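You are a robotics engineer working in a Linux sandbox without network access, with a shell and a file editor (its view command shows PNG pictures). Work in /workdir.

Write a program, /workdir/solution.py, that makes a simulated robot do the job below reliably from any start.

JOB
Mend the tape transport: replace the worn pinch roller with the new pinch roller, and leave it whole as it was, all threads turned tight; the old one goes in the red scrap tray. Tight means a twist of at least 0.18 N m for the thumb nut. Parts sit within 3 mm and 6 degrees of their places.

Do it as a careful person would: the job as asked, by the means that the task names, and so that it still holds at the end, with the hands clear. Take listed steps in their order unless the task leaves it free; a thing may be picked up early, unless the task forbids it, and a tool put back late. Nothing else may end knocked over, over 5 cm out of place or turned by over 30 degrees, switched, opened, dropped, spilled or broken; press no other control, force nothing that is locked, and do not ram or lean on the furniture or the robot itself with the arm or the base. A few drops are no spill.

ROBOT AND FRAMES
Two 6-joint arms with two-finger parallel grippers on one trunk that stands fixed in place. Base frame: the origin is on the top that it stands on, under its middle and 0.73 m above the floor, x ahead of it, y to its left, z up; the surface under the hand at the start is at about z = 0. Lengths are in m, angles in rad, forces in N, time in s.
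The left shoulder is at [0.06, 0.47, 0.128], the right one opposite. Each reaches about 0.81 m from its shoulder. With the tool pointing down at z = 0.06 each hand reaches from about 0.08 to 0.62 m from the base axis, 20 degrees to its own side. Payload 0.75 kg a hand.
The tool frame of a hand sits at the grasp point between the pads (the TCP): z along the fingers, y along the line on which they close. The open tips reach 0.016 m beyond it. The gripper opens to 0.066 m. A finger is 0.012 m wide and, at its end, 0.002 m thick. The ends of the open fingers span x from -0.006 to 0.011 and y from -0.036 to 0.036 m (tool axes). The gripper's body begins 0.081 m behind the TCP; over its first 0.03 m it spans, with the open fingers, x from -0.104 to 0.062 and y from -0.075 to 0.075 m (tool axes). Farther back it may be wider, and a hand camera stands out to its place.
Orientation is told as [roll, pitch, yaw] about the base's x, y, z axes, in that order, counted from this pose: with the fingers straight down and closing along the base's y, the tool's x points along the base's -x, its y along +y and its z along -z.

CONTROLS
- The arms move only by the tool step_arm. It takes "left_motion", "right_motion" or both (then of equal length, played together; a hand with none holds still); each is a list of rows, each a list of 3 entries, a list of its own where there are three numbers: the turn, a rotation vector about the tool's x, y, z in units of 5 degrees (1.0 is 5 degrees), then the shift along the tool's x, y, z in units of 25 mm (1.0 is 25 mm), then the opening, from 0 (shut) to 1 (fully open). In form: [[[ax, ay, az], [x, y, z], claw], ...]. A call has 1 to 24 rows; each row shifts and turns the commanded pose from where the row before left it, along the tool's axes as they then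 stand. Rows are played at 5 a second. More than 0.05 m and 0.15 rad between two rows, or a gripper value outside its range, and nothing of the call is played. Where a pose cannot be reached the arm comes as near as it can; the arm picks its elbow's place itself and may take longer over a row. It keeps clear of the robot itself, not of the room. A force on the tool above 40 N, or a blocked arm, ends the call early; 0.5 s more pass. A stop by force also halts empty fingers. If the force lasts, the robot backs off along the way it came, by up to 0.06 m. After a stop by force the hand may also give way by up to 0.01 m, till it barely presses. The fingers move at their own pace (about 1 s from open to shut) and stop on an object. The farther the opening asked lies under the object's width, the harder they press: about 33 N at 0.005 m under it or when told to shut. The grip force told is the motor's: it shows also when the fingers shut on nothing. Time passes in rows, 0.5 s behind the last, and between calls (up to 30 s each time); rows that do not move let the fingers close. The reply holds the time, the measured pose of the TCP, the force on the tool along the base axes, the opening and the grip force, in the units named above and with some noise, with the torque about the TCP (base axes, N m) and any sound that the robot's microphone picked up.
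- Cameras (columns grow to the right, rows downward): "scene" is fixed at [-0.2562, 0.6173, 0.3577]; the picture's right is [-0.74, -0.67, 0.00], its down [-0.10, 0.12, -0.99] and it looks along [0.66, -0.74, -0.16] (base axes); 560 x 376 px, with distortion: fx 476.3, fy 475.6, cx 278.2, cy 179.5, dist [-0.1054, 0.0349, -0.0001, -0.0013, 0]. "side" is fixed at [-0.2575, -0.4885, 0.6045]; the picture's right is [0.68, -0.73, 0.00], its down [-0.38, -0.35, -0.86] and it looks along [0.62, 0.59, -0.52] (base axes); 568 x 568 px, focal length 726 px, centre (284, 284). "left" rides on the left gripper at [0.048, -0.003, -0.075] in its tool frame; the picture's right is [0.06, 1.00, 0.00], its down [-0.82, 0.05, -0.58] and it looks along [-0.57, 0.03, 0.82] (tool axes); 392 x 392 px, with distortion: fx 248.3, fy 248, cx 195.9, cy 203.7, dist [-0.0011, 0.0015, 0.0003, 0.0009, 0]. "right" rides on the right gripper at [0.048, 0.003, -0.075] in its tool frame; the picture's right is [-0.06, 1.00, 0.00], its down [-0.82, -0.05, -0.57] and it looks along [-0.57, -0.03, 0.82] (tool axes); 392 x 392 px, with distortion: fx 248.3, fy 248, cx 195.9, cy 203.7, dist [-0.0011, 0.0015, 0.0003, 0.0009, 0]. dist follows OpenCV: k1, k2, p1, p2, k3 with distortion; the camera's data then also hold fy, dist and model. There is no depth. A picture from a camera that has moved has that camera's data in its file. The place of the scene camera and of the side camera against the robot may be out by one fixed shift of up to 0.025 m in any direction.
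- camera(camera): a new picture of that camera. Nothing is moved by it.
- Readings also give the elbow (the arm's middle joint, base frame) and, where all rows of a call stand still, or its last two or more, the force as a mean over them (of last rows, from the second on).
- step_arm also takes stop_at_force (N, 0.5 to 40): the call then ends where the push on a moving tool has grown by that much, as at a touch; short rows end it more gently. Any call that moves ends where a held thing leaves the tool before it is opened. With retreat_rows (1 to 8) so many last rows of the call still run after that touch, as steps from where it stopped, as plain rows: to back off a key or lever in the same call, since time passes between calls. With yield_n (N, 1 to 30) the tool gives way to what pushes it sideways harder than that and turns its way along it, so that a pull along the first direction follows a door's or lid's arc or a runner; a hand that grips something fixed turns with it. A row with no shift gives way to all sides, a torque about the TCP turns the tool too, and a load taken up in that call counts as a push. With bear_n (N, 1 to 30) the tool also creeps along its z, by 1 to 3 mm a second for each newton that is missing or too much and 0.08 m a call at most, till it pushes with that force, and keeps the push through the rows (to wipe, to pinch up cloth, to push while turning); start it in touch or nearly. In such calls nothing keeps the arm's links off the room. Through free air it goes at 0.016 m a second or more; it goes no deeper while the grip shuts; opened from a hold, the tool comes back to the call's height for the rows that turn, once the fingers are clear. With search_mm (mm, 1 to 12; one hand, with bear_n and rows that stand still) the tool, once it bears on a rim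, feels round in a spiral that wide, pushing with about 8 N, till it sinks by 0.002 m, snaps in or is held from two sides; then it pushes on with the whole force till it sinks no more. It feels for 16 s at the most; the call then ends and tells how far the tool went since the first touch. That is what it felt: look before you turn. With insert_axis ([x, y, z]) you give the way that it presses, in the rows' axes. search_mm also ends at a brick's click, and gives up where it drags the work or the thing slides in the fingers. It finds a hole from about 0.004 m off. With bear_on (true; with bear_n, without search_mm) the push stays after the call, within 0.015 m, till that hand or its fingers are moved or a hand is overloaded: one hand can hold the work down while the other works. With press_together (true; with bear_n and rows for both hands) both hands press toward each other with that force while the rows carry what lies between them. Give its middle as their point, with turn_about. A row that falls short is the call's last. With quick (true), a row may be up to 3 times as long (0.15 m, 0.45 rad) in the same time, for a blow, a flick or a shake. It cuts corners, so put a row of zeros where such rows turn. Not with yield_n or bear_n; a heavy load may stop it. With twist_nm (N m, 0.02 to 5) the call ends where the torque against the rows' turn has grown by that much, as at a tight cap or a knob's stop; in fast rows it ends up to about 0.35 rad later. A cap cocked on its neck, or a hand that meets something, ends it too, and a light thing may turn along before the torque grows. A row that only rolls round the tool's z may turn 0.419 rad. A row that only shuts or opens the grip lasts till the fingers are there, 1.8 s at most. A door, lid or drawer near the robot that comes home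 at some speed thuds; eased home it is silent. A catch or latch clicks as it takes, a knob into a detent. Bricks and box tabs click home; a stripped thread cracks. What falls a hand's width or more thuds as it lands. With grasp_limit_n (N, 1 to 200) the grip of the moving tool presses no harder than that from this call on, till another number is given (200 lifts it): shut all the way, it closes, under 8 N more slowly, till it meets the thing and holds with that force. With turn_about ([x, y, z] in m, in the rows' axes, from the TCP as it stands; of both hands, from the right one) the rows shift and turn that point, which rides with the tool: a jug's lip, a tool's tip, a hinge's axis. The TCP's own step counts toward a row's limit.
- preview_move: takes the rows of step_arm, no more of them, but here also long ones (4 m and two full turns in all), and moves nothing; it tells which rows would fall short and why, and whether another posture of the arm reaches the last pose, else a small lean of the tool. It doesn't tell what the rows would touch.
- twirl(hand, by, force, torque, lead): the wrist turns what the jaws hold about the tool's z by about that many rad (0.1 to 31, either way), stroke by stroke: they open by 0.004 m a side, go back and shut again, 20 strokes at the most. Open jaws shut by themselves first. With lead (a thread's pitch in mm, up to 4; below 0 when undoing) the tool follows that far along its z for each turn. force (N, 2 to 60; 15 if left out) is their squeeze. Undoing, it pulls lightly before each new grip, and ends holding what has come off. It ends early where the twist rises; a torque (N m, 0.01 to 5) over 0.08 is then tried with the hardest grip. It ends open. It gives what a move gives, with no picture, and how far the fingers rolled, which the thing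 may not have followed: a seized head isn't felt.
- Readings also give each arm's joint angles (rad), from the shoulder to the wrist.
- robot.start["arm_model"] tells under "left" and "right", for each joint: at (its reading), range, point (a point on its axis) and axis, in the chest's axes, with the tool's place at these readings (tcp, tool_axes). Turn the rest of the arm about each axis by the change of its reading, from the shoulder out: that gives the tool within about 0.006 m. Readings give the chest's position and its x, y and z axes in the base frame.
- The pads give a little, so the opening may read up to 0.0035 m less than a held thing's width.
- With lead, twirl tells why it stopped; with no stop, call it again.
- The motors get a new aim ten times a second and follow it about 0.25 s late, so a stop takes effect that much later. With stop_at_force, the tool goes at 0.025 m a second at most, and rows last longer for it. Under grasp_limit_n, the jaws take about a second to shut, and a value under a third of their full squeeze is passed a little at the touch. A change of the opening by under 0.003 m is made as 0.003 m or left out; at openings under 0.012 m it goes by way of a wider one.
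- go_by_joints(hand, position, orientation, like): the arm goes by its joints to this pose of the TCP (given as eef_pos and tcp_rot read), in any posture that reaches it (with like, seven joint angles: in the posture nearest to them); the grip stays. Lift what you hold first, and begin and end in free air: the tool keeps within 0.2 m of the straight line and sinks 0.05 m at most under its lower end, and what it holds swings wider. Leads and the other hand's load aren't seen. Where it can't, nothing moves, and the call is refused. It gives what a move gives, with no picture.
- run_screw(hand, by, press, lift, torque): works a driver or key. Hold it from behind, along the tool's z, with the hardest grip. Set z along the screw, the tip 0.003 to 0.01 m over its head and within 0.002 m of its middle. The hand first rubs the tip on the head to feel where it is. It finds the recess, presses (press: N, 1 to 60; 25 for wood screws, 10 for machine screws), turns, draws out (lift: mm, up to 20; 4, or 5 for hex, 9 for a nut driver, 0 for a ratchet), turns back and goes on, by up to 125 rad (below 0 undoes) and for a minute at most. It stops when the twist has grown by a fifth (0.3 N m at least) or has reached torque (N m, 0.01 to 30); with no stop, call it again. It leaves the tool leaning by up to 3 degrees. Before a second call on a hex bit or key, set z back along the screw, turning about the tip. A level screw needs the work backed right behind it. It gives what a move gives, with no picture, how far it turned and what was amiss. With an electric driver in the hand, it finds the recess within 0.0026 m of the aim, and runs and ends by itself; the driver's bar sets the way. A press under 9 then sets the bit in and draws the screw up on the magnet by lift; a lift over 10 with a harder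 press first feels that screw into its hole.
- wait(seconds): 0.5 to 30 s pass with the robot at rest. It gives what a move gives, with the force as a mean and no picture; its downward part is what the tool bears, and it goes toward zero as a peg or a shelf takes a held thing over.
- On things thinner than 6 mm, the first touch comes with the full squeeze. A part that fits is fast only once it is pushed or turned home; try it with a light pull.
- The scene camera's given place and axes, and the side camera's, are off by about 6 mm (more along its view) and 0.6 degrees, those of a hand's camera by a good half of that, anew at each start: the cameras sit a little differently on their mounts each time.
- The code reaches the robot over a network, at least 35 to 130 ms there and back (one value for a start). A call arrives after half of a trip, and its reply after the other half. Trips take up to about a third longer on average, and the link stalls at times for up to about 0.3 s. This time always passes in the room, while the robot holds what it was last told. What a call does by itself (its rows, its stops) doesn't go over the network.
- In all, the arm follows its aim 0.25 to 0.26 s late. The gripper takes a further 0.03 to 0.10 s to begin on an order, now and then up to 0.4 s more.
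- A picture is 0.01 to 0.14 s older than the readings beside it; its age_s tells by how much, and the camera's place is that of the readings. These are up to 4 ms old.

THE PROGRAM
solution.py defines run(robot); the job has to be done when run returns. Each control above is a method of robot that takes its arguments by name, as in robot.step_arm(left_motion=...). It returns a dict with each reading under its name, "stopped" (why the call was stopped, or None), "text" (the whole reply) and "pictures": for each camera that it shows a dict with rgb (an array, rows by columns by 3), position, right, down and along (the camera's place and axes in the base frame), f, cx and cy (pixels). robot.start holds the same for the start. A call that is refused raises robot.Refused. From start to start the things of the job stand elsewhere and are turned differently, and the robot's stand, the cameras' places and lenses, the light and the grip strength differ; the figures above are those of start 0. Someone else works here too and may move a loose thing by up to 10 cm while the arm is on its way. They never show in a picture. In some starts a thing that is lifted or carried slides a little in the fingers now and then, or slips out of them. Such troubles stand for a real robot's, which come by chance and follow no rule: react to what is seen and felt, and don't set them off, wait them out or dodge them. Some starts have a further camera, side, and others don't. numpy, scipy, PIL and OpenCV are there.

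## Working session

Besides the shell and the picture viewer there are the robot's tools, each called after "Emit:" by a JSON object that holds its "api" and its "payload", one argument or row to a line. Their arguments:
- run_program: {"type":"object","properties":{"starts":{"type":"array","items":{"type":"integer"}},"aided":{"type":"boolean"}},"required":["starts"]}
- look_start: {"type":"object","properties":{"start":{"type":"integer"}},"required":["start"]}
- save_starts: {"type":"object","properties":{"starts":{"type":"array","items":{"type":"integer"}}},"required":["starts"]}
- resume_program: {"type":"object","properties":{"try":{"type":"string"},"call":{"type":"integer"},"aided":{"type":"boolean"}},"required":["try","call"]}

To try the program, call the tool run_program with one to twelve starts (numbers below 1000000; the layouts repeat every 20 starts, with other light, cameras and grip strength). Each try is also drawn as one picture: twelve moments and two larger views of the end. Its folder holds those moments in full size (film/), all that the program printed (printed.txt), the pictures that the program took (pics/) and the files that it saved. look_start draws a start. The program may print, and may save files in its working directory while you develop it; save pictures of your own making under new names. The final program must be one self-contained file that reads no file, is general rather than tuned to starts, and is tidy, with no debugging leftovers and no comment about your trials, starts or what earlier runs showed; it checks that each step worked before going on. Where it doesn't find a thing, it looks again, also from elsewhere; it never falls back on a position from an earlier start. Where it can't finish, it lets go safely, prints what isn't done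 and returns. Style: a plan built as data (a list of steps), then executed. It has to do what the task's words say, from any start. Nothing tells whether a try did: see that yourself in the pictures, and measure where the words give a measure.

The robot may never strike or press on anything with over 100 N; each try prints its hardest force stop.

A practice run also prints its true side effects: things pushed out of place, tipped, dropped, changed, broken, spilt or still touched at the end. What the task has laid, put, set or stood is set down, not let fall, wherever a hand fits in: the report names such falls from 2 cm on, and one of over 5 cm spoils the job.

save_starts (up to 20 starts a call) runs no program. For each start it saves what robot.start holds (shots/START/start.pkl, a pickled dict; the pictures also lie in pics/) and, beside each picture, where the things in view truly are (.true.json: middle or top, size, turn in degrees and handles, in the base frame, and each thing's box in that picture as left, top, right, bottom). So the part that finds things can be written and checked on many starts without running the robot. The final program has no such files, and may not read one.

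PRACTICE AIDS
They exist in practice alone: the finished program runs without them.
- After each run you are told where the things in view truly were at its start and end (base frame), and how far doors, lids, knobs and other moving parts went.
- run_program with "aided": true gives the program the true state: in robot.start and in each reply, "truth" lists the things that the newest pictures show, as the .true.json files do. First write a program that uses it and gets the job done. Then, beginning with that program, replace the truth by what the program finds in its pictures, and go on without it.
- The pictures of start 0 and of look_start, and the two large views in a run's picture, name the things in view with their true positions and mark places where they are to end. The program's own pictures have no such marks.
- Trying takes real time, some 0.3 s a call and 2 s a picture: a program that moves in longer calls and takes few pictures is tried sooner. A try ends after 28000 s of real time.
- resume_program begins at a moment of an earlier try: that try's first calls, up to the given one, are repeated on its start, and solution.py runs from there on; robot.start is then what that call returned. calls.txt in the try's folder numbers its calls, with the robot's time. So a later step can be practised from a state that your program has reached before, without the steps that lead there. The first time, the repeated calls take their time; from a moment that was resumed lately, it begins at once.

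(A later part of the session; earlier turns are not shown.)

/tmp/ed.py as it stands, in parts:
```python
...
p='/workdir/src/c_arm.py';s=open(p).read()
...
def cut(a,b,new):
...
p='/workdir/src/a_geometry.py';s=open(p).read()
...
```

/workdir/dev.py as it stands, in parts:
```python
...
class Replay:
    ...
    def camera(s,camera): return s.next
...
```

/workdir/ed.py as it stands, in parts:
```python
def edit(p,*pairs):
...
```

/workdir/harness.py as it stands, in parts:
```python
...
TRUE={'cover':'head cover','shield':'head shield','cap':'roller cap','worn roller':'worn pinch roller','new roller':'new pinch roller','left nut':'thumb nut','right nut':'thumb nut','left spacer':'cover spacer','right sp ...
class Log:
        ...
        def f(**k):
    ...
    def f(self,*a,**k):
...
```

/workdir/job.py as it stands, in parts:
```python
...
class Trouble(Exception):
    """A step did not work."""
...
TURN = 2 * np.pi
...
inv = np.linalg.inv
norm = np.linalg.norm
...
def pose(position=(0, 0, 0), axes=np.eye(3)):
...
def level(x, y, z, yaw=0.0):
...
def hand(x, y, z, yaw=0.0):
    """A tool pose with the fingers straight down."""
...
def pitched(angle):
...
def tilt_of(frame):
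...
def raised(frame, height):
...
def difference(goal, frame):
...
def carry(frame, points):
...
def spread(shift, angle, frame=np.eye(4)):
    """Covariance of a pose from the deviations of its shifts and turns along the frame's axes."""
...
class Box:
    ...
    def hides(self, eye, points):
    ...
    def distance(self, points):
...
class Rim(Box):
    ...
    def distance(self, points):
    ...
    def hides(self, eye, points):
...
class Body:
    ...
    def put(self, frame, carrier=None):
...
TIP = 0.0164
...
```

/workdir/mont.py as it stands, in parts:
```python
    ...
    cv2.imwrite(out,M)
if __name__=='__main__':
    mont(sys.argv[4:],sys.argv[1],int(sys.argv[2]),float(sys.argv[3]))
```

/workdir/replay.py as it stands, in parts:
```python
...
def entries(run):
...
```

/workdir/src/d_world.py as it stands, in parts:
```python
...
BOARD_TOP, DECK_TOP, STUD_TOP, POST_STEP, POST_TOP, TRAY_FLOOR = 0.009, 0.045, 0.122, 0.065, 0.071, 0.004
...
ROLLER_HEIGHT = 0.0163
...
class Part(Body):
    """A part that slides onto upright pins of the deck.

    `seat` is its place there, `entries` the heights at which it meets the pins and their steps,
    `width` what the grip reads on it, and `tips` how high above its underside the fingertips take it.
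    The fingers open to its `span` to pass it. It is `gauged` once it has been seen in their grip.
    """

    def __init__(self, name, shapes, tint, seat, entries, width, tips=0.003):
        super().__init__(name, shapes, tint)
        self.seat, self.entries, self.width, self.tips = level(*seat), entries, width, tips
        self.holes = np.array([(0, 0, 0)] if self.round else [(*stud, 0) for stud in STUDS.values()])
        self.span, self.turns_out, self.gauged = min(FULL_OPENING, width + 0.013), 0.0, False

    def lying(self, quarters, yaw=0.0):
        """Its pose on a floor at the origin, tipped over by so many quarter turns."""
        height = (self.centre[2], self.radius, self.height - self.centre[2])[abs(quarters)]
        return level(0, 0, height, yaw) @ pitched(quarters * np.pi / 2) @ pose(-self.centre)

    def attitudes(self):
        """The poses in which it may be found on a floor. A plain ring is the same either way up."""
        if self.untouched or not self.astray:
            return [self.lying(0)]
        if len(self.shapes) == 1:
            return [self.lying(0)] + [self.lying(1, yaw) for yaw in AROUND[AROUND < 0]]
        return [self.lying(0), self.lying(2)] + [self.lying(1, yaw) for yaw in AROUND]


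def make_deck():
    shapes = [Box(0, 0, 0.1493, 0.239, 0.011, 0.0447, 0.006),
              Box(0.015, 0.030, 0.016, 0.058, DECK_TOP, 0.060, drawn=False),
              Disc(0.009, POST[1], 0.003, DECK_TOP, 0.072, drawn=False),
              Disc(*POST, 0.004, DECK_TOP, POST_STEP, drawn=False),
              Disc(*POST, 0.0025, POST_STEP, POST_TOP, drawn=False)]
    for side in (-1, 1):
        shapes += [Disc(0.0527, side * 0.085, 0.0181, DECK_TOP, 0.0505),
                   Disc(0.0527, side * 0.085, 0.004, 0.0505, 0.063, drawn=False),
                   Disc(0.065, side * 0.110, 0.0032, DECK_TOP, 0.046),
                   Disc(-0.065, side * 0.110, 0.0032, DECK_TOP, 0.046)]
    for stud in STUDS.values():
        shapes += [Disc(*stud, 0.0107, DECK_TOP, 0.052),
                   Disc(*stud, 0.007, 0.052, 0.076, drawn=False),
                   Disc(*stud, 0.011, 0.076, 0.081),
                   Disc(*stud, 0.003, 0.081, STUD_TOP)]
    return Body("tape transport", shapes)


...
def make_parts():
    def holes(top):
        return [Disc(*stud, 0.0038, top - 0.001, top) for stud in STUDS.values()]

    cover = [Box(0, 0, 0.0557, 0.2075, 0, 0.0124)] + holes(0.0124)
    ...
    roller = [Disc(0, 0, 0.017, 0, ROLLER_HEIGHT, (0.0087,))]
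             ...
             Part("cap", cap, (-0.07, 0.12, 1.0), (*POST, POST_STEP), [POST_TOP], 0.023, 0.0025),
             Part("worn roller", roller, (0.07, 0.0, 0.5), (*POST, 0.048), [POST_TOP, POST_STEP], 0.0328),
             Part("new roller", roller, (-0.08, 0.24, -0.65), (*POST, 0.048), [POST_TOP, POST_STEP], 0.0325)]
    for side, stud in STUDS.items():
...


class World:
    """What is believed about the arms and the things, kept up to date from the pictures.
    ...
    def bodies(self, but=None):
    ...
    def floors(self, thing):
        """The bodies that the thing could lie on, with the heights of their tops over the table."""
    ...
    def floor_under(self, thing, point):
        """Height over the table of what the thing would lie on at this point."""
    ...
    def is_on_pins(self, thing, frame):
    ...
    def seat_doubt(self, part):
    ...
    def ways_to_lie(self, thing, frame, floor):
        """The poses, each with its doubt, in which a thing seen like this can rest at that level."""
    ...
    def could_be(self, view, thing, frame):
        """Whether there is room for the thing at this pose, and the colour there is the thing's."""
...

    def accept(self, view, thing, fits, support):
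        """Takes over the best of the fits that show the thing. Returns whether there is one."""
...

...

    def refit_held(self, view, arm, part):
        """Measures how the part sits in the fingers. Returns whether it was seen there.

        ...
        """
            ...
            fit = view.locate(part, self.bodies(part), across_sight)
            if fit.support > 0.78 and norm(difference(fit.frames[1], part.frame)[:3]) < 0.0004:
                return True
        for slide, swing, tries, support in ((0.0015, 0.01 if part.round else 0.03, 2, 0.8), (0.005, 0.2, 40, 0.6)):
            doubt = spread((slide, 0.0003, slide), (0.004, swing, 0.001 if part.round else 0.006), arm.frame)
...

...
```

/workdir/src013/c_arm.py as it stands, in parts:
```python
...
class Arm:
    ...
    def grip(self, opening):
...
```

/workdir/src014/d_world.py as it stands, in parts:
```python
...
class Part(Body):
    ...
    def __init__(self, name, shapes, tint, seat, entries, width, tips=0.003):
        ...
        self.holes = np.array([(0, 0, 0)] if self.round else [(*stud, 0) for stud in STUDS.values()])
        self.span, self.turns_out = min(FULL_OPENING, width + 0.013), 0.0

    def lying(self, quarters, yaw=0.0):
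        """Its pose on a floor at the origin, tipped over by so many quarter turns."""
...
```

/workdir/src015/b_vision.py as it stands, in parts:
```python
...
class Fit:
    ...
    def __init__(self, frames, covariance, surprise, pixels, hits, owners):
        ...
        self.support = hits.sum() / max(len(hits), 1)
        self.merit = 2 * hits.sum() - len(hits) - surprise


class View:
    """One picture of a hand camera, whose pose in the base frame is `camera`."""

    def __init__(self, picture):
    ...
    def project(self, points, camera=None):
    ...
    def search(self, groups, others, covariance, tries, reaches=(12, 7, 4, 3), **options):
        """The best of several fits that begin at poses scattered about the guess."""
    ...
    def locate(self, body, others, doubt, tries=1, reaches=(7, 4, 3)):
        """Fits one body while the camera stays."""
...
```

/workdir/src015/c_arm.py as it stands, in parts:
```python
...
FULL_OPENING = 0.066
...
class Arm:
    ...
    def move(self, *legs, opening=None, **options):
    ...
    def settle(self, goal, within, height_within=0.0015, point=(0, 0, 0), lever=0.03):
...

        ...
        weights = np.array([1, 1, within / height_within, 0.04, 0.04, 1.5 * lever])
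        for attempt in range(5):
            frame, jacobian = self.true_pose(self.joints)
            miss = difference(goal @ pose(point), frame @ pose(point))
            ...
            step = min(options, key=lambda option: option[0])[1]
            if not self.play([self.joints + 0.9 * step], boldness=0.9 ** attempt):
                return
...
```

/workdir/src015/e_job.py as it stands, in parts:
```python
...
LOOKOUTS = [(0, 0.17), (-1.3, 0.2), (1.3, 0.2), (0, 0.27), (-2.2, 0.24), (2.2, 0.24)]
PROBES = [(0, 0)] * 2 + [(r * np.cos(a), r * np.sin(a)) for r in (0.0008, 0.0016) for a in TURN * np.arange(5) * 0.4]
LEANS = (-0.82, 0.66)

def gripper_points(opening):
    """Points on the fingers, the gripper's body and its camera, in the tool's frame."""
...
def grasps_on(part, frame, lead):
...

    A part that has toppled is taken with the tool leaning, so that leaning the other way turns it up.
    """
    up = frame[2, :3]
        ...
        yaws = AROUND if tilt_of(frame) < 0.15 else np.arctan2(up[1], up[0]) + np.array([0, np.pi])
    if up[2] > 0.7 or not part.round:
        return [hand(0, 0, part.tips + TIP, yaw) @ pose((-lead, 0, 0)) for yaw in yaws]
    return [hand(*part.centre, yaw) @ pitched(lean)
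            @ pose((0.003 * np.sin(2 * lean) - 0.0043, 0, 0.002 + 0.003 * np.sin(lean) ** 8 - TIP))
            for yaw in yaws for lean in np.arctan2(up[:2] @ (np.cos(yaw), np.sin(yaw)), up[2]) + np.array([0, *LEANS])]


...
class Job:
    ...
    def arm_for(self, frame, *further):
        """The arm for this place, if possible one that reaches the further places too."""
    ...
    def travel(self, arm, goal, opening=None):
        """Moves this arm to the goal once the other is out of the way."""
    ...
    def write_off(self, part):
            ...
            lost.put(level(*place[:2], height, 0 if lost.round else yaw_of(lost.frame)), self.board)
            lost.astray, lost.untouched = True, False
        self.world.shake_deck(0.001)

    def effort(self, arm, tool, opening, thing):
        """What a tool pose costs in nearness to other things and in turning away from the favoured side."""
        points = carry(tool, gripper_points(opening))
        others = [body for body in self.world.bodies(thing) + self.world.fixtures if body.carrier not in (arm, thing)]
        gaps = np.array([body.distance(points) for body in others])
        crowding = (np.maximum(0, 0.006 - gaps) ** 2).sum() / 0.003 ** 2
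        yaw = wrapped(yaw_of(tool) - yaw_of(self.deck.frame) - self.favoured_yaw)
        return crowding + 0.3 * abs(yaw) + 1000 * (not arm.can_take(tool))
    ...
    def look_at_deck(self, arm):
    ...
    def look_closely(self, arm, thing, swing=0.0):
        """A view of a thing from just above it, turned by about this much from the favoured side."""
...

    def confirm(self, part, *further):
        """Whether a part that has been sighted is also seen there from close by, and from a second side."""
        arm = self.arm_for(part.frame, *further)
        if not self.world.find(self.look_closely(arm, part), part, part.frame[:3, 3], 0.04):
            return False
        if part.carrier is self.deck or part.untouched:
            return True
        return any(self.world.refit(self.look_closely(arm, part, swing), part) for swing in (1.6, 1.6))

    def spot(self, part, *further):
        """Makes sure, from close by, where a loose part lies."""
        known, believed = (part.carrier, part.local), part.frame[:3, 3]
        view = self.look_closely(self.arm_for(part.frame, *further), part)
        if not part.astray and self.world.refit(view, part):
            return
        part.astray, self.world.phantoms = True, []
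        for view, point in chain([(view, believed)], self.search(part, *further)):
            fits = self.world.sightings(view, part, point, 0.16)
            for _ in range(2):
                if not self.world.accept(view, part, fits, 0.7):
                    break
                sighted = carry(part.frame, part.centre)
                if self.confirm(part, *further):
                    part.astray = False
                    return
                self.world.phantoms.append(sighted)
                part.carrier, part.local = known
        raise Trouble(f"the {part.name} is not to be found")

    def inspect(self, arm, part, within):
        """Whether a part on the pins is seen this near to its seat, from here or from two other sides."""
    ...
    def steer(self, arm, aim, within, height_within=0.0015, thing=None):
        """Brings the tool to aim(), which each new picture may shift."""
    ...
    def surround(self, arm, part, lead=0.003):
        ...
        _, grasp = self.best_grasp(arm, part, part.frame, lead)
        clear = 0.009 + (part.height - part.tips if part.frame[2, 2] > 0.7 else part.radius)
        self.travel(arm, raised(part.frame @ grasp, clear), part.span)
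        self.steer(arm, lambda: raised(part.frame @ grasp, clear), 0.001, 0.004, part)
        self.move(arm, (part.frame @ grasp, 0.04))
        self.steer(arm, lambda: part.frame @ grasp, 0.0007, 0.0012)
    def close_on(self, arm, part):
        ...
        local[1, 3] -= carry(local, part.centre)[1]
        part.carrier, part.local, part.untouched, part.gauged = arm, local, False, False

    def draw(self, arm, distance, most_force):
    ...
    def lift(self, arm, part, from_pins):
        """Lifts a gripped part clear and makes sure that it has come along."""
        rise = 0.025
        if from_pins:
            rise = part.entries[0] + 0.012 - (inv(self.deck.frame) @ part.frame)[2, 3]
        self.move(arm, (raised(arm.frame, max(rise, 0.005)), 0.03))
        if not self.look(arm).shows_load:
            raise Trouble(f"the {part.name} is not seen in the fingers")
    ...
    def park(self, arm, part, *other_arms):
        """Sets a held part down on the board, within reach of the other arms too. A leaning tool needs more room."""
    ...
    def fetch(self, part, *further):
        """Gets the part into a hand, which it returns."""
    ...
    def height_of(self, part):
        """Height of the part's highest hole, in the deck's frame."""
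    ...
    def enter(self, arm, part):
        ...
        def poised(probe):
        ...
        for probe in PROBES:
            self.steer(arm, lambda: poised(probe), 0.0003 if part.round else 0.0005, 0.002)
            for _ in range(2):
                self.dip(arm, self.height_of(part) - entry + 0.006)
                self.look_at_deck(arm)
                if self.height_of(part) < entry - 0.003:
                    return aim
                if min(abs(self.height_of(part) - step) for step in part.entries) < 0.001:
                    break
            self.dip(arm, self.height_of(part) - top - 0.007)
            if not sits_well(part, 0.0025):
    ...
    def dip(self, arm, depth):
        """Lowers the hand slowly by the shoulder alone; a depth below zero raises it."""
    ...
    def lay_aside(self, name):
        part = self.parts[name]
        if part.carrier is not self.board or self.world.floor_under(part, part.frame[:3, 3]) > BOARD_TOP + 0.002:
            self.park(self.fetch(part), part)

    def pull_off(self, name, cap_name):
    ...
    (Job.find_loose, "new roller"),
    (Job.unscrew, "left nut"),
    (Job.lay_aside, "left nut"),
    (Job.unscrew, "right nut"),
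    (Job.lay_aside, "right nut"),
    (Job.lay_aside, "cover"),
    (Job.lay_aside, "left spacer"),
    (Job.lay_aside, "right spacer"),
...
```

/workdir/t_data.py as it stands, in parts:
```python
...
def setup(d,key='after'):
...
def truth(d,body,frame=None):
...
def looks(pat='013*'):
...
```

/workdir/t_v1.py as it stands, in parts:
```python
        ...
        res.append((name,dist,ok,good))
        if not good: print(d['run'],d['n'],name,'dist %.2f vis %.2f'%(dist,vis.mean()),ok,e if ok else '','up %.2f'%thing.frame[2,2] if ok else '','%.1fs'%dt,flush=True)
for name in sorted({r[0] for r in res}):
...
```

View /workdir/v/a.png

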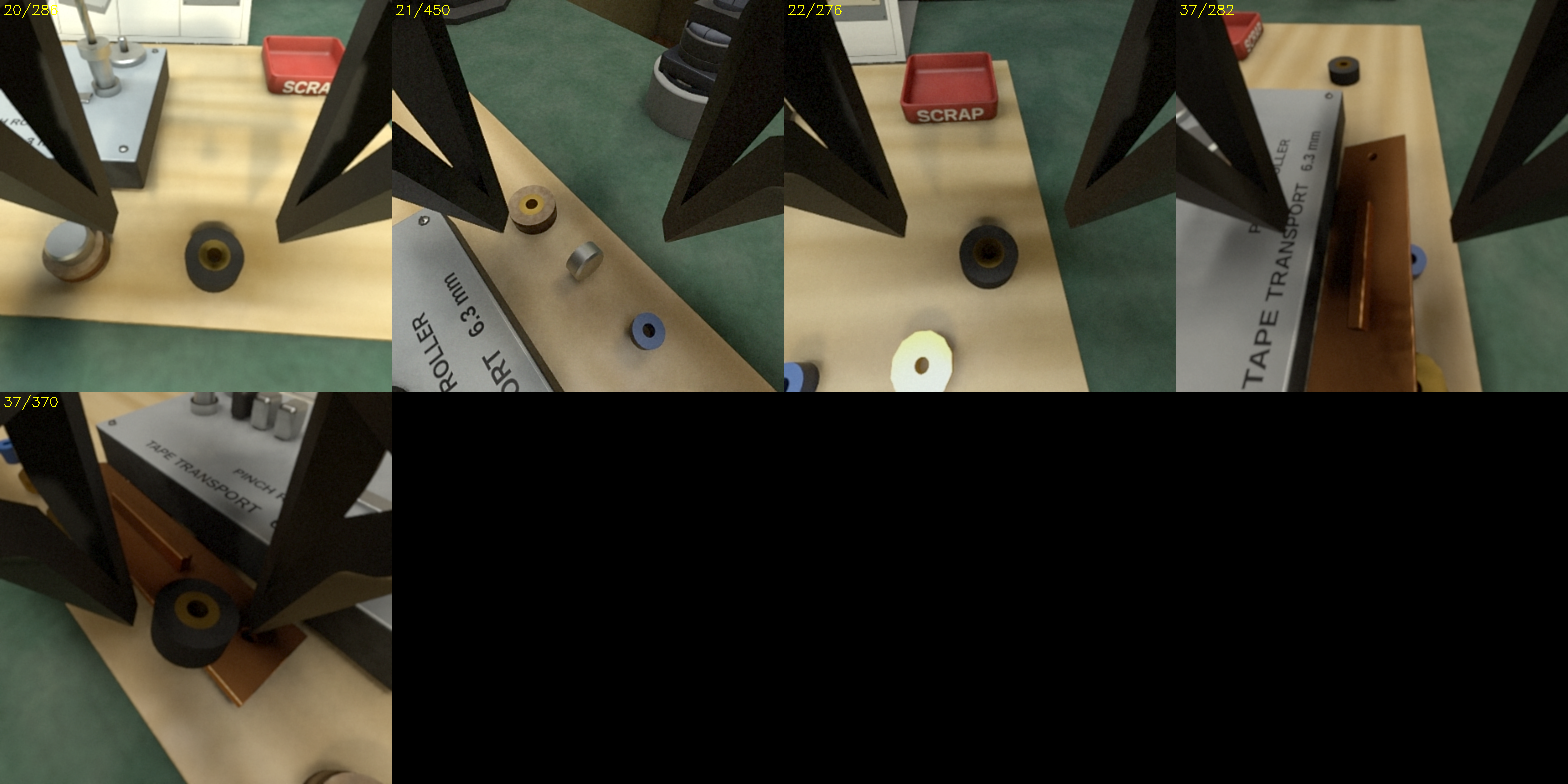

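```bash
cd /workdir; export OMP_NUM_THREADS=1; python3 - <<'E'
from ed import *
edit('b_vision.py',
("""        self.merit = 2 * hits.sum() - len(hits) - surprise
""","""        self.merit = 2 * hits.sum() - len(hits) - surprise

    def shows(self, support):
        \"\"\"Whether this share of the edges is there, and enough of them are in view.\"\"\"
        return self.support > support and self.hits.sum() >= 38 * support
"""))
cut('d_world.py','    def accept(self','    def refit_held','''    def plausible(self, view, thing, fits, support):
        """The poses of those fits that show the thing, best first."""
        fits = sorted((fit for fit in fits if fit.shows(support)), key=lambda fit: -fit.merit)
        return [fit.frames[1] for fit in fits if self.could_be(view, thing, fit.frames[1])]

    def adopt(self, thing, frames):
        """Takes over the first of these poses. Returns whether there is one."""
        if frames:
            thing.put(frames[0], self.deck if self.is_on_pins(thing, frames[0]) else self.board)
        return bool(frames)

    def refit(self, view, thing):
        """Looks for a loose thing just where it is thought to lie."""
        lean = 0.03 if tilt_of(inv(self.board.frame) @ thing.frame) > 0.1 else 0.003
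        swing = 0.001 if thing.round and tilt_of(thing.frame) < 1 else 0.05
        doubt = spread((0.004, 0.004, 0.0005), (lean, lean, swing))
        fit = view.locate(thing, self.bodies(thing), doubt, 2)
        if fit.shows(0.75):
            return self.adopt(thing, fit.frames[1:])
        fit = view.locate(thing, self.bodies(thing), doubt, 12)
        unmoved = norm(difference(fit.frames[1], thing.frame)[:3]) < 0.0015
        return self.adopt(thing, self.plausible(view, thing, [fit], 0.45 if unmoved else 0.58))

    def try_at(self, view, thing, frame, doubt, tries):
        """A fit of the thing that begins at this pose."""
        known = thing.local
        thing.put(frame, thing.carrier)
        fit, thing.local = view.locate(thing, self.bodies(thing), doubt, tries), known
        return fit

    def sightings(self, view, thing, centre, span, support=0.72):
        """Poses at which the picture shows a loose thing, within the span of a point of the base frame."""
        fallen, tries = thing.astray and not thing.untouched, 3 if thing.round else 10
        levels, fits, askew = {(0.0, 0.0), (BOARD_TOP, 0.0)}, [], []
        if thing.name == "cap":
            levels |= {(floor, ROLLER_HEIGHT) for floor, _ in levels}
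        if not thing.untouched:
            levels |= {(round(top, 3), 0.0) for _, top in self.floors(thing)}
            fits.append(self.try_at(view, thing, self.deck.frame @ thing.seat, self.seat_doubt(thing), tries))
        for floor, perch in sorted(levels):
            guesses = self.guesses(view, thing, centre, span, floor, perch)[:150]
            ways = (way for guess in guesses for way in self.ways_to_lie(thing, guess, floor))
            ways = list(islice((way for way in ways if self.could_be(view, thing, way[0])), 12 if fallen else 6))
            fits += [self.try_at(view, thing, *way, tries) for way in ways]
            askew += [(frame, doubt + spread(0.003 if thing.round else 0.012, 0.15)) for frame, doubt in ways[:2]]
        if fallen and max(fits, key=lambda fit: fit.merit).support < 0.88:
            fits += [self.try_at(view, thing, *way, tries) for way in askew]
        return self.plausible(view, thing, fits, support)

    def find(self, view, thing, centre, span):
        return self.adopt(thing, self.sightings(view, thing, centre, span))

    def agree(self, views, thing):
        """Takes over the pose near a sighting that the views show best together, if at least two of them show it."""
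        centre, trials = carry(thing.frame, thing.centre), []
        frames = [frame for view in views for frame in self.sightings(view, thing, centre, 0.04, 0.6)[:6]]
        for frame in [thing.frame] + frames:
            fits = [self.try_at(view, thing, frame, spread(0.001, 0.015), 1) for view in views]
            if sum(fit.shows(0.68) for fit in fits) >= 2:
                trials.append((sum(fit.merit for fit in fits), frame))
        return self.adopt(thing, [frame for merit, frame in sorted(trials, key=lambda pair: -pair[0]) if merit > 0])

''')
cut('e_job.py','    def confirm(self','    def inspect','''    def confirm(self, part, *further):
        """Whether a part that has been sighted is also seen there from close by, all round."""
        arm = self.arm_for(part.frame, *further)
        return self.world.agree([self.look_closely(arm, part, swing) for swing in (0, 1.9, 1.9)], part)

    def spot(self, part, *further):
        """Makes sure, from close by, where a loose part lies."""
        known, believed = (part.carrier, part.local), part.frame[:3, 3]
        view = self.look_closely(self.arm_for(part.frame, *further), part)
        if not part.astray and self.world.refit(view, part):
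            return
        part.astray, self.world.phantoms = True, []
        for view, point in chain([(view, believed)], self.search(part, *further)):
            frames = self.world.sightings(view, part, point, 0.16, 0.66)
            for _ in range(2):
                frames = [frame for frame in frames if self.world.could_be(view, part, frame)]
                if not self.world.adopt(part, frames):
                    break
                sighted = carry(part.frame, part.centre)
                if self.confirm(part, *further):
                    part.astray = False
                    return
                self.world.phantoms.append(sighted)
                part.carrier, part.local = known
        raise Trouble(f"the {part.name} is not to be found")

''')
E
sh build.sh; cat > t_lost.py <<'E'
"finder on recorded looks of fallen parts: python3 t_lost.py [case..]"
from t_data import *
from viewfit import draw
from mont import mont
CASES={'38cap':('38','cap',262,330,2),'21cap':('21','cap',364,460,2),'22nut':('22','right nut',783,900,2),'23sp':('23','left spacer',192,270,2),'23nut':('23','left nut',72,200,3),'20nut':('20','left nut',758,830,2),'31nut':('31','right nut',129,235,3),'22roll':('22','new roller',285,330,1),'37roll':('37','worn roller',490,527,1)}
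old=World.plausible
def pl(self,view,thing,fits,s):
    global FITS;FITS=fits;return old(self,view,thing,fits,s)
World.plausible=pl
def cases(key):
    run,name,a,b,stride=CASES[key]
    for d in looks('015_start%s*'%run):
        if not a<=d['n']<=b or d['after'][name][0]!='board': continue
        W,v,h=setup(d);thing=W.parts[name];T=[t for t in d['truth'] if t['name']=='tape transport']
        if T: off=W.deck.frame[:3,3]-(*T[0]['centre'][:2],0)
        c=[t for t in d['truth'] if t['name']==TRUE[name] and 'centre' in t]
        known=[p for p in W.parts.values() if p is not thing and TRUE[p.name]==TRUE[name]]
        c=[t for t in c if all(norm(carry(p.frame,p.centre)-off-t['centre'])>.012 for p in known)]
        if not c: continue
        t=c[0];tc=np.array(t['centre'])+off
        pts=tc+np.array([(x,y,z) for x in(-1,1) for y in(-1,1) for z in(-1,1)])*.006;vis=v.shows(v.project(pts))
        for o in W.bodies(thing): vis&=~o.hides(v.camera[:3,3],pts,o.frame)
        if vis.mean()<.7 or norm(v.camera[:3,3]-tc)>.4: continue
        thing.astray=True;thing.untouched=False
        yield d,W,v,thing,t,tc
def judge(thing,frame,t,tc):
    e=(carry(frame,thing.centre)-tc)*1e3;tilt=np.degrees(np.arccos(np.clip(frame[2,2],-1,1)))
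    dt=min(abs(tilt-t['tilt']),abs(180-tilt-t['tilt']) if len(thing.shapes)==1 else 999)
    return norm(e)<8,dt<20,e,tilt
if __name__=='__main__':
  for key in sys.argv[1:] or CASES:
    score=[0,0,0,0]
    for k,(d,W,v,thing,t,tc) in enumerate(cases(key)):
        if k%CASES[key][4]: continue
        centre=tc+np.r_[np.random.default_rng(d['n']).uniform(-.07,.07,2),0];thing.put(level(*centre),W.board)
        t0=time.time();frames=W.sightings(v,thing,centre,.16,.66);dt=time.time()-t0
        J=[judge(thing,f,t,tc) for f in frames];rank=next((i for i,j in enumerate(J) if j[0]),-1)
        score[3 if not J else 0 if J[0][0] else 1 if rank>0 else 2]+=1
        if rank: print(key,d['n'],'dist %.2f'%norm(v.camera[:3,3]-tc),'rank',rank,'of',len(J),J[0][2] if J else '','%.0fs'%dt,'best',[(round(float(f.support),2),int(f.hits.sum()),round(f.merit)) for f in sorted(FITS,key=lambda f:-f.merit)[:2]],'near',[(round(float(f.support),2),int(f.hits.sum()),round(f.merit),int(W.could_be(v,thing,f.frames[1]))) for f in sorted(FITS,key=lambda f:-f.merit) if judge(thing,f.frames[1],t,tc)[0]][:1],flush=True)
    print(key,'first/later/wrong/none',score,flush=True)
E
python3 t_lost.py 38cap 21cap 22roll > /tmp/a.txt 2>&1 & python3 t_lost.py 22nut 23sp 23nut 20nut 31nut 37roll > /tmp/b.txt 2>&1; wait; cat /tmp/a.txt /tmp/b.txt
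```

```text
38cap 263 dist 0.19 rank 8 of 9 [ 74.9 -54.1  36.6] 7s best [(0.91, 58, 47), (0.91, 58, 47)] near [(0.59, 42, 9, 1)]
38cap 268 dist 0.19 rank -1 of 4 [ 76.3 -36.8  36.1] 9s best [(0.91, 48, 43), (0.91, 43, 39)] near [(0.63, 40, 16, 1)]
38cap 284 dist 0.17 rank -1 of 11 [ 9.  -0.2  0.5] 8s best [(0.91, 58, 51), (0.91, 58, 45)] near []
38cap 291 dist 0.15 rank -1 of 2 [ 21.  -78.3  35.8] 10s best [(0.78, 50, 34), (0.77, 49, 26)] near []
38cap 296 dist 0.20 rank -1 of 7 [21.1 87.  36.1] 11s best [(0.83, 59, 46), (0.82, 58, 45)] near []
38cap 305 dist 0.19 rank -1 of 3 [132.4  91.3  36. ] 13s best [(0.68, 47, 25), (0.69, 43, 20)] near [(0.58, 34, 4, 1)]
38cap first/later/wrong/none [1, 1, 5, 0]
21cap 366 dist 0.33 rank 1 of 10 [ 4.6 -8.  12.8] 6s best [(0.96, 79, 75), (0.95, 78, 73)] near [(0.95, 78, 73, 1)]
21cap 459 dist 0.17 rank -1 of 8 [166.2 -43.8  36. ] 11s best [(0.84, 48, 38), (0.84, 47, 38)] near []
21cap first/later/wrong/none [6, 1, 1, 0]
22roll first/later/wrong/none [6, 0, 0, 0]
22nut first/later/wrong/none [10, 0, 0, 0]
23sp first/later/wrong/none [9, 0, 0, 0]
23nut first/later/wrong/none [2, 0, 0, 0]
20nut first/later/wrong/none [9, 0, 0, 0]
31nut first/later/wrong/none [8, 0, 0, 0]
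37roll 496 dist 0.15 rank 3 of 22 [ 19.8 111.3  23.8] 8s best [(0.82, 78, 60), (0.83, 78, 60)] near [(0.81, 76, 58, 1)]
37roll first/later/wrong/none [6, 1, 0, 0]
```

```bash
cd /workdir; export OMP_NUM_THREADS=1; cat > t_agree.py <<'E'
from t_lost import *
T=[('38','cap',(274,278,281),272),('38','cap',(284,288,291),281),('38','cap',(296,299,302),294),('21','cap',(412,415,417),410),('21','cap',(408,450,459),405),('22','right nut',(795,798,801),795),('22','right nut',(841,844,847),841),('23','left spacer',(196,198,262),196),('23','left spacer',(198,262,265),260),('20','left nut',(763,766,769),761),('20','left nut',(793,796,799),791),('31','right nut',(136,139,142),134),('22','shield',(553,555,557),555),('37','worn roller',(496,499,502),496)]
for run,name,ns,first in T[int(sys.argv[1])::2]:
    D=list(looks('015_start%s*'%run));pick=lambda n:min(D,key=lambda d:abs(d['n']-n))
    ds=[pick(n) for n in ns];V=[setup(d)[1] for d in ds];nxt=next(d for d in D if d['n']>first);W=setup(ds[-1])[0];thing=W.parts[name]
    thing.astray=True;thing.untouched=False;thing.put(nxt['before'][name][1],W.board);start=carry(thing.frame,thing.centre)
    t=truth(ds[0],thing) or truth(ds[1],thing);Tt=[t for t in ds[0]['truth']+ds[1]['truth'] if t['name']=='tape transport'];tc=np.array(t['centre'])+(W.deck.frame[:3,3]-(*Tt[0]['centre'][:2],0) if Tt else 0)
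    t0=time.time();ok=W.agree(V,thing);j=judge(thing,thing.frame,t,tc)
    print(run,name,[d['n'] for d in ds],'start off',(start-tc)*1e3,ok,j[2],'tilt %d/%d'%(j[3],t['tilt']),'yaw %d/%d'%(np.degrees(np.arctan2(thing.frame[1,2],thing.frame[0,2])),t['yaw']),[round(float(W.try_at(v,thing,thing.frame,spread(.001,.015),1).support),2) for v in V],'%.0fs'%(time.time()-t0),flush=True)
E
python3 t_agree.py 0 > /tmp/a.txt 2>&1 & python3 t_agree.py 1 > /tmp/b.txt 2>&1; wait; cat /tmp/a.txt /tmp/b.txt
```

```text
38 cap [274, 278, 281] start off [-1.8 -0.  -0.1] True [-0.7 -0.   0.4] tilt 85/83 yaw 4/-89 [0.86, 0.9, 0.92] 8s
38 cap [296, 299, 302] start off [ 26.4 -50.   36. ] True [ 24.3 -46.1  36.5] tilt 85/83 yaw 3/-89 [0.77, 0.38, 0.78] 8s
21 cap [408, 450, 459] start off [-1.   3.   0.2] True [-1.2  0.5  0.5] tilt 83/83 yaw 89/163 [0.8, 0.92, 0.79] 8s
22 right nut [841, 843, 847] start off [ 2.3 -1.5 -0. ] True [ 2.3 -1.5 -0. ] tilt 90/90 yaw -29/-120 [0.95, 0.95, 0.95] 8s
23 left spacer [198, 262, 265] start off [1.5 2.5 0.5] True [-0.6  0.4 -0.3] tilt 90/90 yaw -74/-164 [0.9, 0.85, 0.92] 5s
20 left nut [793, 796, 799] start off [-1.  -0.8 -0.1] True [-1.  -0.9 -0.2] tilt 89/90 yaw -120/150 [0.93, 0.95, 0.93] 8s
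22 shield [553, 555, 557] start off [-38.5  -2.1  -5.6] True [-1.6 -1.1 -5.9] tilt 0/0 yaw -77/-179 [0.94, 0.94, 0.91] 8s
38 cap [284, 288, 291] start off [ 4.3 -7.9 16.4] True [-1.   0.7  0.4] tilt 84/83 yaw 2/-89 [0.85, 0.89, 0.84] 10s
21 cap [412, 415, 417] start off [ 52.7 107.8  35.9] True [56.9 81.9 35.8] tilt 92/83 yaw 179/163 [0.83, 0.23, 0.8] 9s
22 right nut [795, 798, 801] start off [ 1.1 -0.5 -1.7] True [ 1.5 -0.4 -0.5] tilt 177/180 yaw 157/16 [0.7, 0.87, 0.83] 7s
23 left spacer [196, 198, 262] start off [-3.  -4.2  1.4] True [-0.5  0.1 -0.1] tilt 91/90 yaw -73/-164 [0.8, 0.88, 0.85] 6s
20 left nut [763, 766, 769] start off [-1.3 -0.9  1.7] True [-0.8  0.3 -1.5] tilt 179/180 yaw 86/-27 [0.82, 0.81, 0.83] 8s
31 right nut [135, 138, 141] start off [-0.6 -0.2 -1.3] True [-0.8 -0.5 -1.8] tilt 179/180 yaw 76/-179 [0.79, 0.86, 0.72] 10s
37 worn roller [496, 498, 501] start off [-0.4 -1.2  1.3] True [-0.4 -1.2  1.5] tilt 1/0 yaw -55/-88 [0.82, 0.88, 0.78] 7s
```

```bash
cd /workdir; export OMP_NUM_THREADS=1; python3 - <<'E'
from ed import *
edit('d_world.py',
("""            if sum(fit.shows(0.68) for fit in fits) >= 2:
                trials.append((sum(fit.merit for fit in fits), frame))
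        return self.adopt(thing, [frame for merit, frame in sorted(trials, key=lambda pair: -pair[0]) if merit > 0])
""","""            if sum(fit.shows(0.62) for fit in fits) >= 2 and np.concatenate([fit.hits for fit in fits]).mean() > 0.7:
                trials.append((sum(fit.merit for fit in fits), frame))
        return self.adopt(thing, [frame for _, frame in sorted(trials, key=lambda pair: -pair[0])])
"""),
("""            if fit.support > 0.78 and norm(difference(fit.frames[1], part.frame)[:3]) < 0.0004:
                return True
""","""            if fit.support > 0.7 and norm(difference(fit.frames[1], part.frame)[:3]) < 0.0008:
                part.put(pose(fit.frames[1][:3, 3], part.frame[:3, :3]), arm)
                return True
"""),
("""    The fingers open to its `span` to pass it. It is `gauged` once it has been seen in their grip.
""","""    The fingers open to its `span` to pass it. It is `gauged` once it has been seen in their grip, and
    `fallen` from a fall till it is taken up again.
"""),
("""        self.span, self.turns_out, self.gauged = min(FULL_OPENING, width + 0.013), 0.0, False
""","""        self.span, self.turns_out = min(FULL_OPENING, width + 0.013), 0.0
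        self.gauged = self.fallen = False
"""))
edit('c_arm.py',
("""        for attempt in range(5):
            frame, jacobian""","""        for attempt in range(max(5, round(0.005 / within))):
            frame, jacobian"""),
("boldness=0.9 ** attempt","boldness=0.9 ** (attempt % 5)"))
edit('e_job.py',
("""PROBES = [(0, 0)] * 2 + [(r * np.cos(a), r * np.sin(a)) for r in (0.0008, 0.0016) for a in TURN * np.arange(5) * 0.4]
""","""PROBES = [(0, 0)] * 4 + [(r * np.cos(a), r * np.sin(a)) for r in (0.0006, 0.0013) for a in TURN * np.arange(5) * 0.4]
"""),
("""    A part that has toppled is taken with the tool leaning, so that leaning the other way turns it up.
""","""    A leaning tool gets into cramped places, and leaning it the other way turns a toppled part up.
"""),
("""    if up[2] > 0.7 or not part.round:
        return [hand(0, 0, part.tips + TIP, yaw) @ pose((-lead, 0, 0)) for yaw in yaws]
    return [hand(*part.centre, yaw) @ pitched(lean)
            @ pose((0.003 * np.sin(2 * lean) - 0.0043, 0, 0.002 + 0.003 * np.sin(lean) ** 8 - TIP))
            for yaw in yaws for lean in np.arctan2(up[:2] @ (np.cos(yaw), np.sin(yaw)), up[2]) + np.array([0, *LEANS])]
""","""    upright = up[2] > 0.7 or not part.round
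    grasps = [hand(0, 0, part.tips + TIP, yaw) @ pose((-lead, 0, 0)) for yaw in yaws if upright]
    if part.round and part.fallen or not upright:
        for yaw, lean in product(yaws, LEANS if upright else (0, *LEANS)):
            lean += np.arctan2(up[:2] @ (np.cos(yaw), np.sin(yaw)), up[2])
            tips = 0.003 * np.sin(2 * lean) - 0.0043, 0, 0.002 + 0.003 * np.sin(lean) ** 8 - TIP
            grasps.append(hand(*part.centre, yaw) @ pitched(lean) @ pose(tips))
    return grasps


def backed(tool, distance):
    \"\"\"The tool drawn back along its fingers.\"\"\"
    return tool @ pose((0, 0, -distance))
"""),
("            lost.astray, lost.untouched = True, False\n","            lost.astray, lost.fallen, lost.untouched = True, True, False\n"),
("""    def effort(self, arm, tool, opening, thing):
        \"\"\"What a tool pose costs in nearness to other things and in turning away from the favoured side.\"\"\"
        points = carry(tool, gripper_points(opening))
        others = [body for body in self.world.bodies(thing) + self.world.fixtures if body.carrier not in (arm, thing)]
        gaps = np.array([body.distance(points) for body in others])
        crowding = (np.maximum(0, 0.006 - gaps) ** 2).sum() / 0.003 ** 2
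""","""    def gaps(self, arm, tool, opening, thing):
        \"\"\"Distances from the gripper at this pose to all but the thing that it works on.\"\"\"
        points = carry(tool, gripper_points(opening))
        others = [body for body in self.world.bodies(thing) + self.world.fixtures if body.carrier not in (arm, thing)]
        return np.array([body.distance(points) for body in others])

    def effort(self, arm, tool, opening, thing):
        \"\"\"What a tool pose costs in nearness to other things and in turning away from the favoured side.\"\"\"
        crowding = (np.maximum(0, 0.006 - self.gaps(arm, tool, opening, thing)) ** 2).sum() / 0.003 ** 2
"""),
("""        clear = 0.009 + (part.height - part.tips if part.frame[2, 2] > 0.7 else part.radius)
        self.travel(arm, raised(part.frame @ grasp, clear), part.span)
        self.steer(arm, lambda: raised(part.frame @ grasp, clear), 0.001, 0.004, part)
""","""        if self.gaps(arm, part.frame @ grasp, part.span, part).min() < -0.005:
            raise Trouble(f"there is no room to grip the {part.name}")
        clear = 0.009 + (part.height - part.tips if grasp[2, 2] < -0.99 else part.radius + 0.005)
        self.travel(arm, backed(part.frame @ grasp, clear), part.span)
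        self.steer(arm, lambda: backed(part.frame @ grasp, clear), 0.001, 0.004, part)
"""),
("""        part.carrier, part.local, part.untouched, part.gauged = arm, local, False, False
""","""        part.carrier, part.local = arm, local
        part.untouched = part.gauged = part.fallen = False
"""),
("""        rise = 0.025
        if from_pins:
            rise = part.entries[0] + 0.012 - (inv(self.deck.frame) @ part.frame)[2, 3]
        self.move(arm, (raised(arm.frame, max(rise, 0.005)), 0.03))
""","""        goal = backed(arm.frame, 0.025 + 0.015 * tilt_of(arm.frame))
        if from_pins:
            goal = raised(arm.frame, max(0.005, part.entries[0] + 0.012 - self.height_of(part)))
        self.move(arm, (goal, 0.03))
"""),
("""        if part.carrier is not self.board or self.world.floor_under(part, part.frame[:3, 3]) > BOARD_TOP + 0.002:
            self.park(self.fetch(part), part)
""","""        if part.carrier is not self.board or part.fallen and not self.favoured_yaw < -2:
            self.park(self.fetch(part), part)
"""),
("""            self.steer(arm, lambda: poised(probe), 0.0003 if part.round else 0.0005, 0.002)
            for _ in range(2):
                self.dip(arm, self.height_of(part) - entry + 0.006)
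                self.look_at_deck(arm)
                if self.height_of(part) < entry - 0.003:
                    return aim
                if min(abs(self.height_of(part) - step) for step in part.entries) < 0.001:
                    break
""","""            self.steer(arm, lambda: poised(probe), 0.0004 if part.round else 0.0006, 0.002)
            for _ in range(3):
                before = self.height_of(part)
                self.dip(arm, before - entry + 0.006)
                self.look_at_deck(arm)
                height = self.height_of(part)
                if height < entry - 0.0027:
                    return aim
                aside = norm((inv(self.deck.frame @ part.seat) @ part.frame)[:2, 3]) > 0.0012
                if height > before - 0.0005 or aside and min(abs(height - step) for step in part.entries) < 0.001:
                    break
"""))
E
sh build.sh; cat sim.py | head -120; cat t.sh
```

```text
"""offline stand-in: kinematic arms, painted pictures, crude contacts. python3 sim.py LAYOUT [first last step]"""
import pickle,sys,os,json,glob,time,numpy as np
sys.path.insert(0,'/workdir')
import job
from job import *
COL={'board':(200,170,110),'tape transport':(70,72,78)}
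def truths(n):
    T={}
    for f in glob.glob('/workdir/shots/%d/pics/*.true.json'%n):
        for t in json.load(open(f))['things']:
            if 'centre' in t:T[t['name']]=t
    return T
class Sim:
    class Refused(Exception): pass
    def __init__(s,n):
        s.start=pickle.load(open('/workdir/shots/%d/start.pkl'%n,'rb'));T=truths(n);rng=s.rng=np.random.default_rng(n)
        s.A={h:Arm(s,h,[]) for h in('left','right')};s.W=W=World(s.A);s.t=0;s.calls=0;s.pics=0
        c=T['tape transport']['centre'];W.board.put(level(c[0],c[1],0));W.deck.put(level(c[0],c[1],0))
        t=T.get('red scrap tray',dict(centre=(.43,c[1]-.265),foot_top_z=[.009],yaw=-90));W.tray.put(level(*t['centre'][:2],t['foot_top_z'][0],np.radians(t['yaw']+90)),W.board)
        t=T['new pinch roller'];W.parts['new roller'].put(level(*t['centre'][:2],.009 if t['foot_top_z'][0]>.005 else 0),W.board)
        for a in s.A.values():
            a.errors[:6]=rng.multivariate_normal(np.zeros(6),a.first_doubt()[:6,:6]*.6);a.cmd=a.told.copy();a.held=None
        s.turns={'left nut':0.,'right nut':0.};s.cap_fast=True;s.r=dict(s.start);s.slips={}
    def on_pins(s,p,frame):
        l=inv(s.W.deck.frame)@frame
        pins=np.array([p.seat[:2,3]] if p.round else list(STUDS.values()))
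        if 'nut' in p.name or 'spacer' in p.name: pins=np.array(list(STUDS.values()))
        h=carry(l,p.holes);d=max(norm(pins-x[:2],axis=1).min() for x in h)
        return d,h[:,2].min()
    def lowest(s,p,frame,was):
        "lowest allowed height of the underside"
        d,z=s.on_pins(p,frame)
        if d<.012:
            inside=was<p.entries[0]-.001
            if d<.0012 or inside:
                if 'nut' in p.name: return .111+min(s.turns[p.name],6.15)*.001
                return p.seat[2,3]+(.0012 if p.name=='cap' and not s.cap_fast else 0)
            return p.entries[0]
        return s.W.floor_under(p,frame[:3,3])-(carry(frame,p.centre)-frame[:3,3])[2]+carry(p.lying(s.quarters(frame)),p.centre)[2]
    def quarters(s,frame): return int(round(np.arccos(np.clip(frame[2,2],-1,1))/(np.pi/2)))
    def row(s,a,cl,k):
        qc,ok=a.solve(a.forward,a.cmd,a.joints);assert ok
        assert abs(qc[5])<3.08,qc
        sag,band=a.slack(qc);q=np.clip(a.joints,qc-sag-band,qc-sag+band);a.tz=.08;p=a.held;stop=None;z0=a.frame[2,3]
        if (q<a.limits[:,0]).any() or (q>a.limits[:,1]).any(): print('LIMIT',a.side,q)
        f,J=a.true_pose(q);force=(f[2,3]-z0)/(J[2]**2/STIFFNESS).sum()
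        if p is not None:
            was=s.on_pins(p,p.frame)[1];d=s.on_pins(p,p.frame)[0];dz=0;z=s.on_pins(p,f@p.local)[1]
            if 'nut' in p.name and d<.003 and was<.1175:
                t=s.turns[p.name];dt=-a.roll_sense*(q[5]-a.joints[5])/TURN
                if t+dt<0:
                    tq=-(t+dt)*TURN*1.95;dt=-tq/2.4/TURN-t;q[5]=a.joints[5]-a.roll_sense*dt*TURN;s.torque[p.name]=max(s.torque.get(p.name,0),tq);a.tz+=tq
                    if tq>k.get('twist_nm',9): stop='the torque grew by the amount asked'
                s.turns[p.name]=min(t+dt,6.15)
                if s.turns[p.name]<6.14: dz=.111+s.turns[p.name]*.001-z;p.local[2,3]-=dz;dz=0
            elif 'roller' in p.name and d<.003 and s.W.parts['cap'].carrier is s.W.deck and s.cap_fast:
                if force>15: s.cap_fast=False;c=s.W.parts['cap'];c.carrier,c.local=p,level(0,0,p.height)
                else: dz=was-z
            if 'nut' in p.name and d<.003 and s.turns[p.name]<6.14 and abs(f[2,3]-z0)>.002:
                p.local=inv(a.frame)@p.frame;p.local[2,3]-=(f[2,3]-z0)*0;dz=z0-f[2,3]
                p.local=inv(a.frame)@pose(carry(s.W.deck.frame,(*p.seat[:2,3],.111+s.turns[p.name]*.001)),p.frame[:3,:3])
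            elif not dz: dz=max(0,s.lowest(p,f@p.local,was)-z)
            side=np.zeros(3)
            if was<p.entries[0]-.001 and d<.003:
                side=(p.frame-a.true_pose(q)[0]@p.local)[:3,3]*(1,1,0)
            if dz or side.any(): q=a.solve(a.true_pose,nudged(a.true_pose(q)[0],np.r_[side+(0,0,dz),0,0,0]),q)[0]
        elif a.opening<.003:
            c=s.W.parts['cap'];tip=carry(inv(c.frame),carry(f,(.004,0,TIP)))
            if norm(tip[:2])<.04 and tip[2]<c.height:
                if -force>15: s.snap=s.snap or not s.cap_fast;s.cap_fast=True;c.local=c.seat;tip=carry(inv(c.frame),carry(f,(.004,0,TIP)))
                q=a.solve(a.true_pose,raised(f,max(0,c.height-tip[2])),q)[0]
        a.joints=q;want=cl*.066
        if a.held is not None and want>a.held.width+.001: s.drop(a)
        if a.held is None and want<a.opening:
            for p in sorted(s.W.parts.values(),key=lambda p:-p.frame[2,3]):
                l=inv(a.frame)@p.frame;c=carry(l,p.centre)
                if p.carrier not in s.A.values() and want<p.width<a.opening+.001 and abs(c[0]-.004)<.01 and abs(c[1])<.006 and -.008-p.centre[2]<c[2]-TIP<p.height-p.centre[2]:
                    l[1,3]-=c[1];p.carrier,p.local,a.held=a,l,p;s.say('took',p.name,(l[:3,3]*1e3).round(1));break
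        a.opening=a.held.width if a.held is not None else want
        if a.held is not None and a.held.name in s.slips and a.held.frame[2,3]<.1 and s.on_pins(a.held,a.held.frame)[0]>s.slips[a.held.name]:
            del s.slips[a.held.name];s.drop(a);a.opening=want;stop='the held thing left the tool'
        pts=carry(a.frame,gripper_points(a.opening))
        for b in s.W.bodies():
            if b is not a.held and b.distance(pts).min()<-.002: s.say('COLLISION',a.side,b.name,round(b.distance(pts).min(),4))
        if a.held is not None:
            pts=carry(a.held.frame,a.held.top_points((1,))*(1,1,0))
            for b in s.W.bodies():
                if b is not a.held and b.distance(pts).min()<-.002: s.say('LOAD COLLISION',a.held.name,b.name,round(b.distance(pts).min(),4))
        return stop
    torque={};last=None;snap=False
    def say(s,*a):
        if a[:3]!=s.last and not(a[0] in('took','left') and 'nut' in a[1] and 0<s.turns[a[1]]<6.14): print('   sim t=%.0f'%s.t,*a,flush=True)
        s.last=a[:3]
    def drop(s,a):
        p=a.held;a.held=None;d,z=s.on_pins(p,p.frame);low=s.lowest(p,p.frame,z);f=p.frame;p.carrier=s.W.board
        s.say('left',p.name,'fall %.1f mm'%((z-low)*1e3),'off pin %.1f'%(d*1e3),f[:3,3].round(3))
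        if d<.012: l=inv(s.W.deck.frame)@f;p.carrier,p.local=s.W.deck,level(*p.seat[:2,3],low,yaw_of(l) if p.round else round(yaw_of(l)/np.pi)*np.pi)
        else:
            n=s.quarters(f) if s.tumble is None else s.tumble;n=0 if n==2 and len(p.shapes)==1 else n;s.tumble=None;c=carry(f,p.centre);yaw=np.arctan2(f[1,2],f[0,2]) if n==1 else yaw_of(f)
            p.put(level(*c[:2],s.W.floor_under(p,c))@p.lying(n,yaw),s.W.board);s.say('lies',p.name,n)
    tumble=None
    def step_arm(s,**k):
        r=dict(s.r);r['stopped']=None;r['text']='';s.calls+=1;s.t+=.6;r['pictures']={}
        for h,a in s.A.items():
            rows=k.get(h+'_motion')
            if not rows: continue
            assert len(rows)<=24
            for tr,sh,cl in rows:
                tr=np.radians(np.array(tr)*5);sh=np.array(sh)*.025;assert 0<=cl<=1
                if norm(sh)>.05 or norm(tr)>(.419 if not sh.any() and not tr[:2].any() else .15): raise s.Refused('row %s %s'%(tr,sh))
                s.t+=.2 if tr.any() or sh.any() or abs(cl*.066-a.opening)<.003 else .7
                a.cmd=a.cmd@pose(sh,turn(tr));r['stopped']=s.row(a,cl,k)
                if r['stopped']: a.cmd=a.forward(a.joints)[0];break
            f=a.forward(a.joints)[0];r[h+'_eef_pos']=f[:3,3];r[h+'_tcp_rot']=Rotation.from_matrix(f[:3,:3]@DOWN).as_euler('xyz')
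            r[h+'_joint angles']=np.insert(a.joints,2,0);r[h+'_gripper_width']=a.opening;r[h+'_torque']=[0,0,round(a.tz+s.rng.normal(0,.045),2)]
            if s.snap: r['text']='heard: a snap';s.snap=False
        r['t']=s.t;s.r=r;return r
    def camera(s,camera):
        a=s.A[camera];p=dict(s.start['pictures'][camera]);c=a.forward(a.joints)[0]@a.mount;s.calls+=1;s.pics+=1;s.t+=.15
        p.update(position=c[:3,3],right=c[:3,0],down=c[:3,1],along=c[:3,2]);v=View(p);v.camera=a.frame@a.mount
# layout step part tumble
cp /tmp/sim$1_$2.pkl /tmp/sim9$1_$2.pkl
timeout 200 python3 - <<PY
import sys;sys.argv=['x']
from sim import *
import __main__,sim
__main__.Sim=Sim
S,J=pickle.load(open('/tmp/sim$1_$2.pkl','rb'))
p=S.W.parts['$3'];c=carry(p.frame,p.centre)
p.put(level(c[0]+$5,c[1]+$6,S.W.floor_under(p,c+($5,$6,0)))@p.lying($4,.7),S.W.board)
import harness as H;H.L=H.Log(S,0,"/tmp/l$2.txt");H.J=J;H.install();[setattr(a,"robot",H.L) for a in J.arms.values()];t=S.t;print(J.attempt(*PLAN[$2]),S.t-t,'up',p.frame[2,2],p.frame[:3,3])
PY
```

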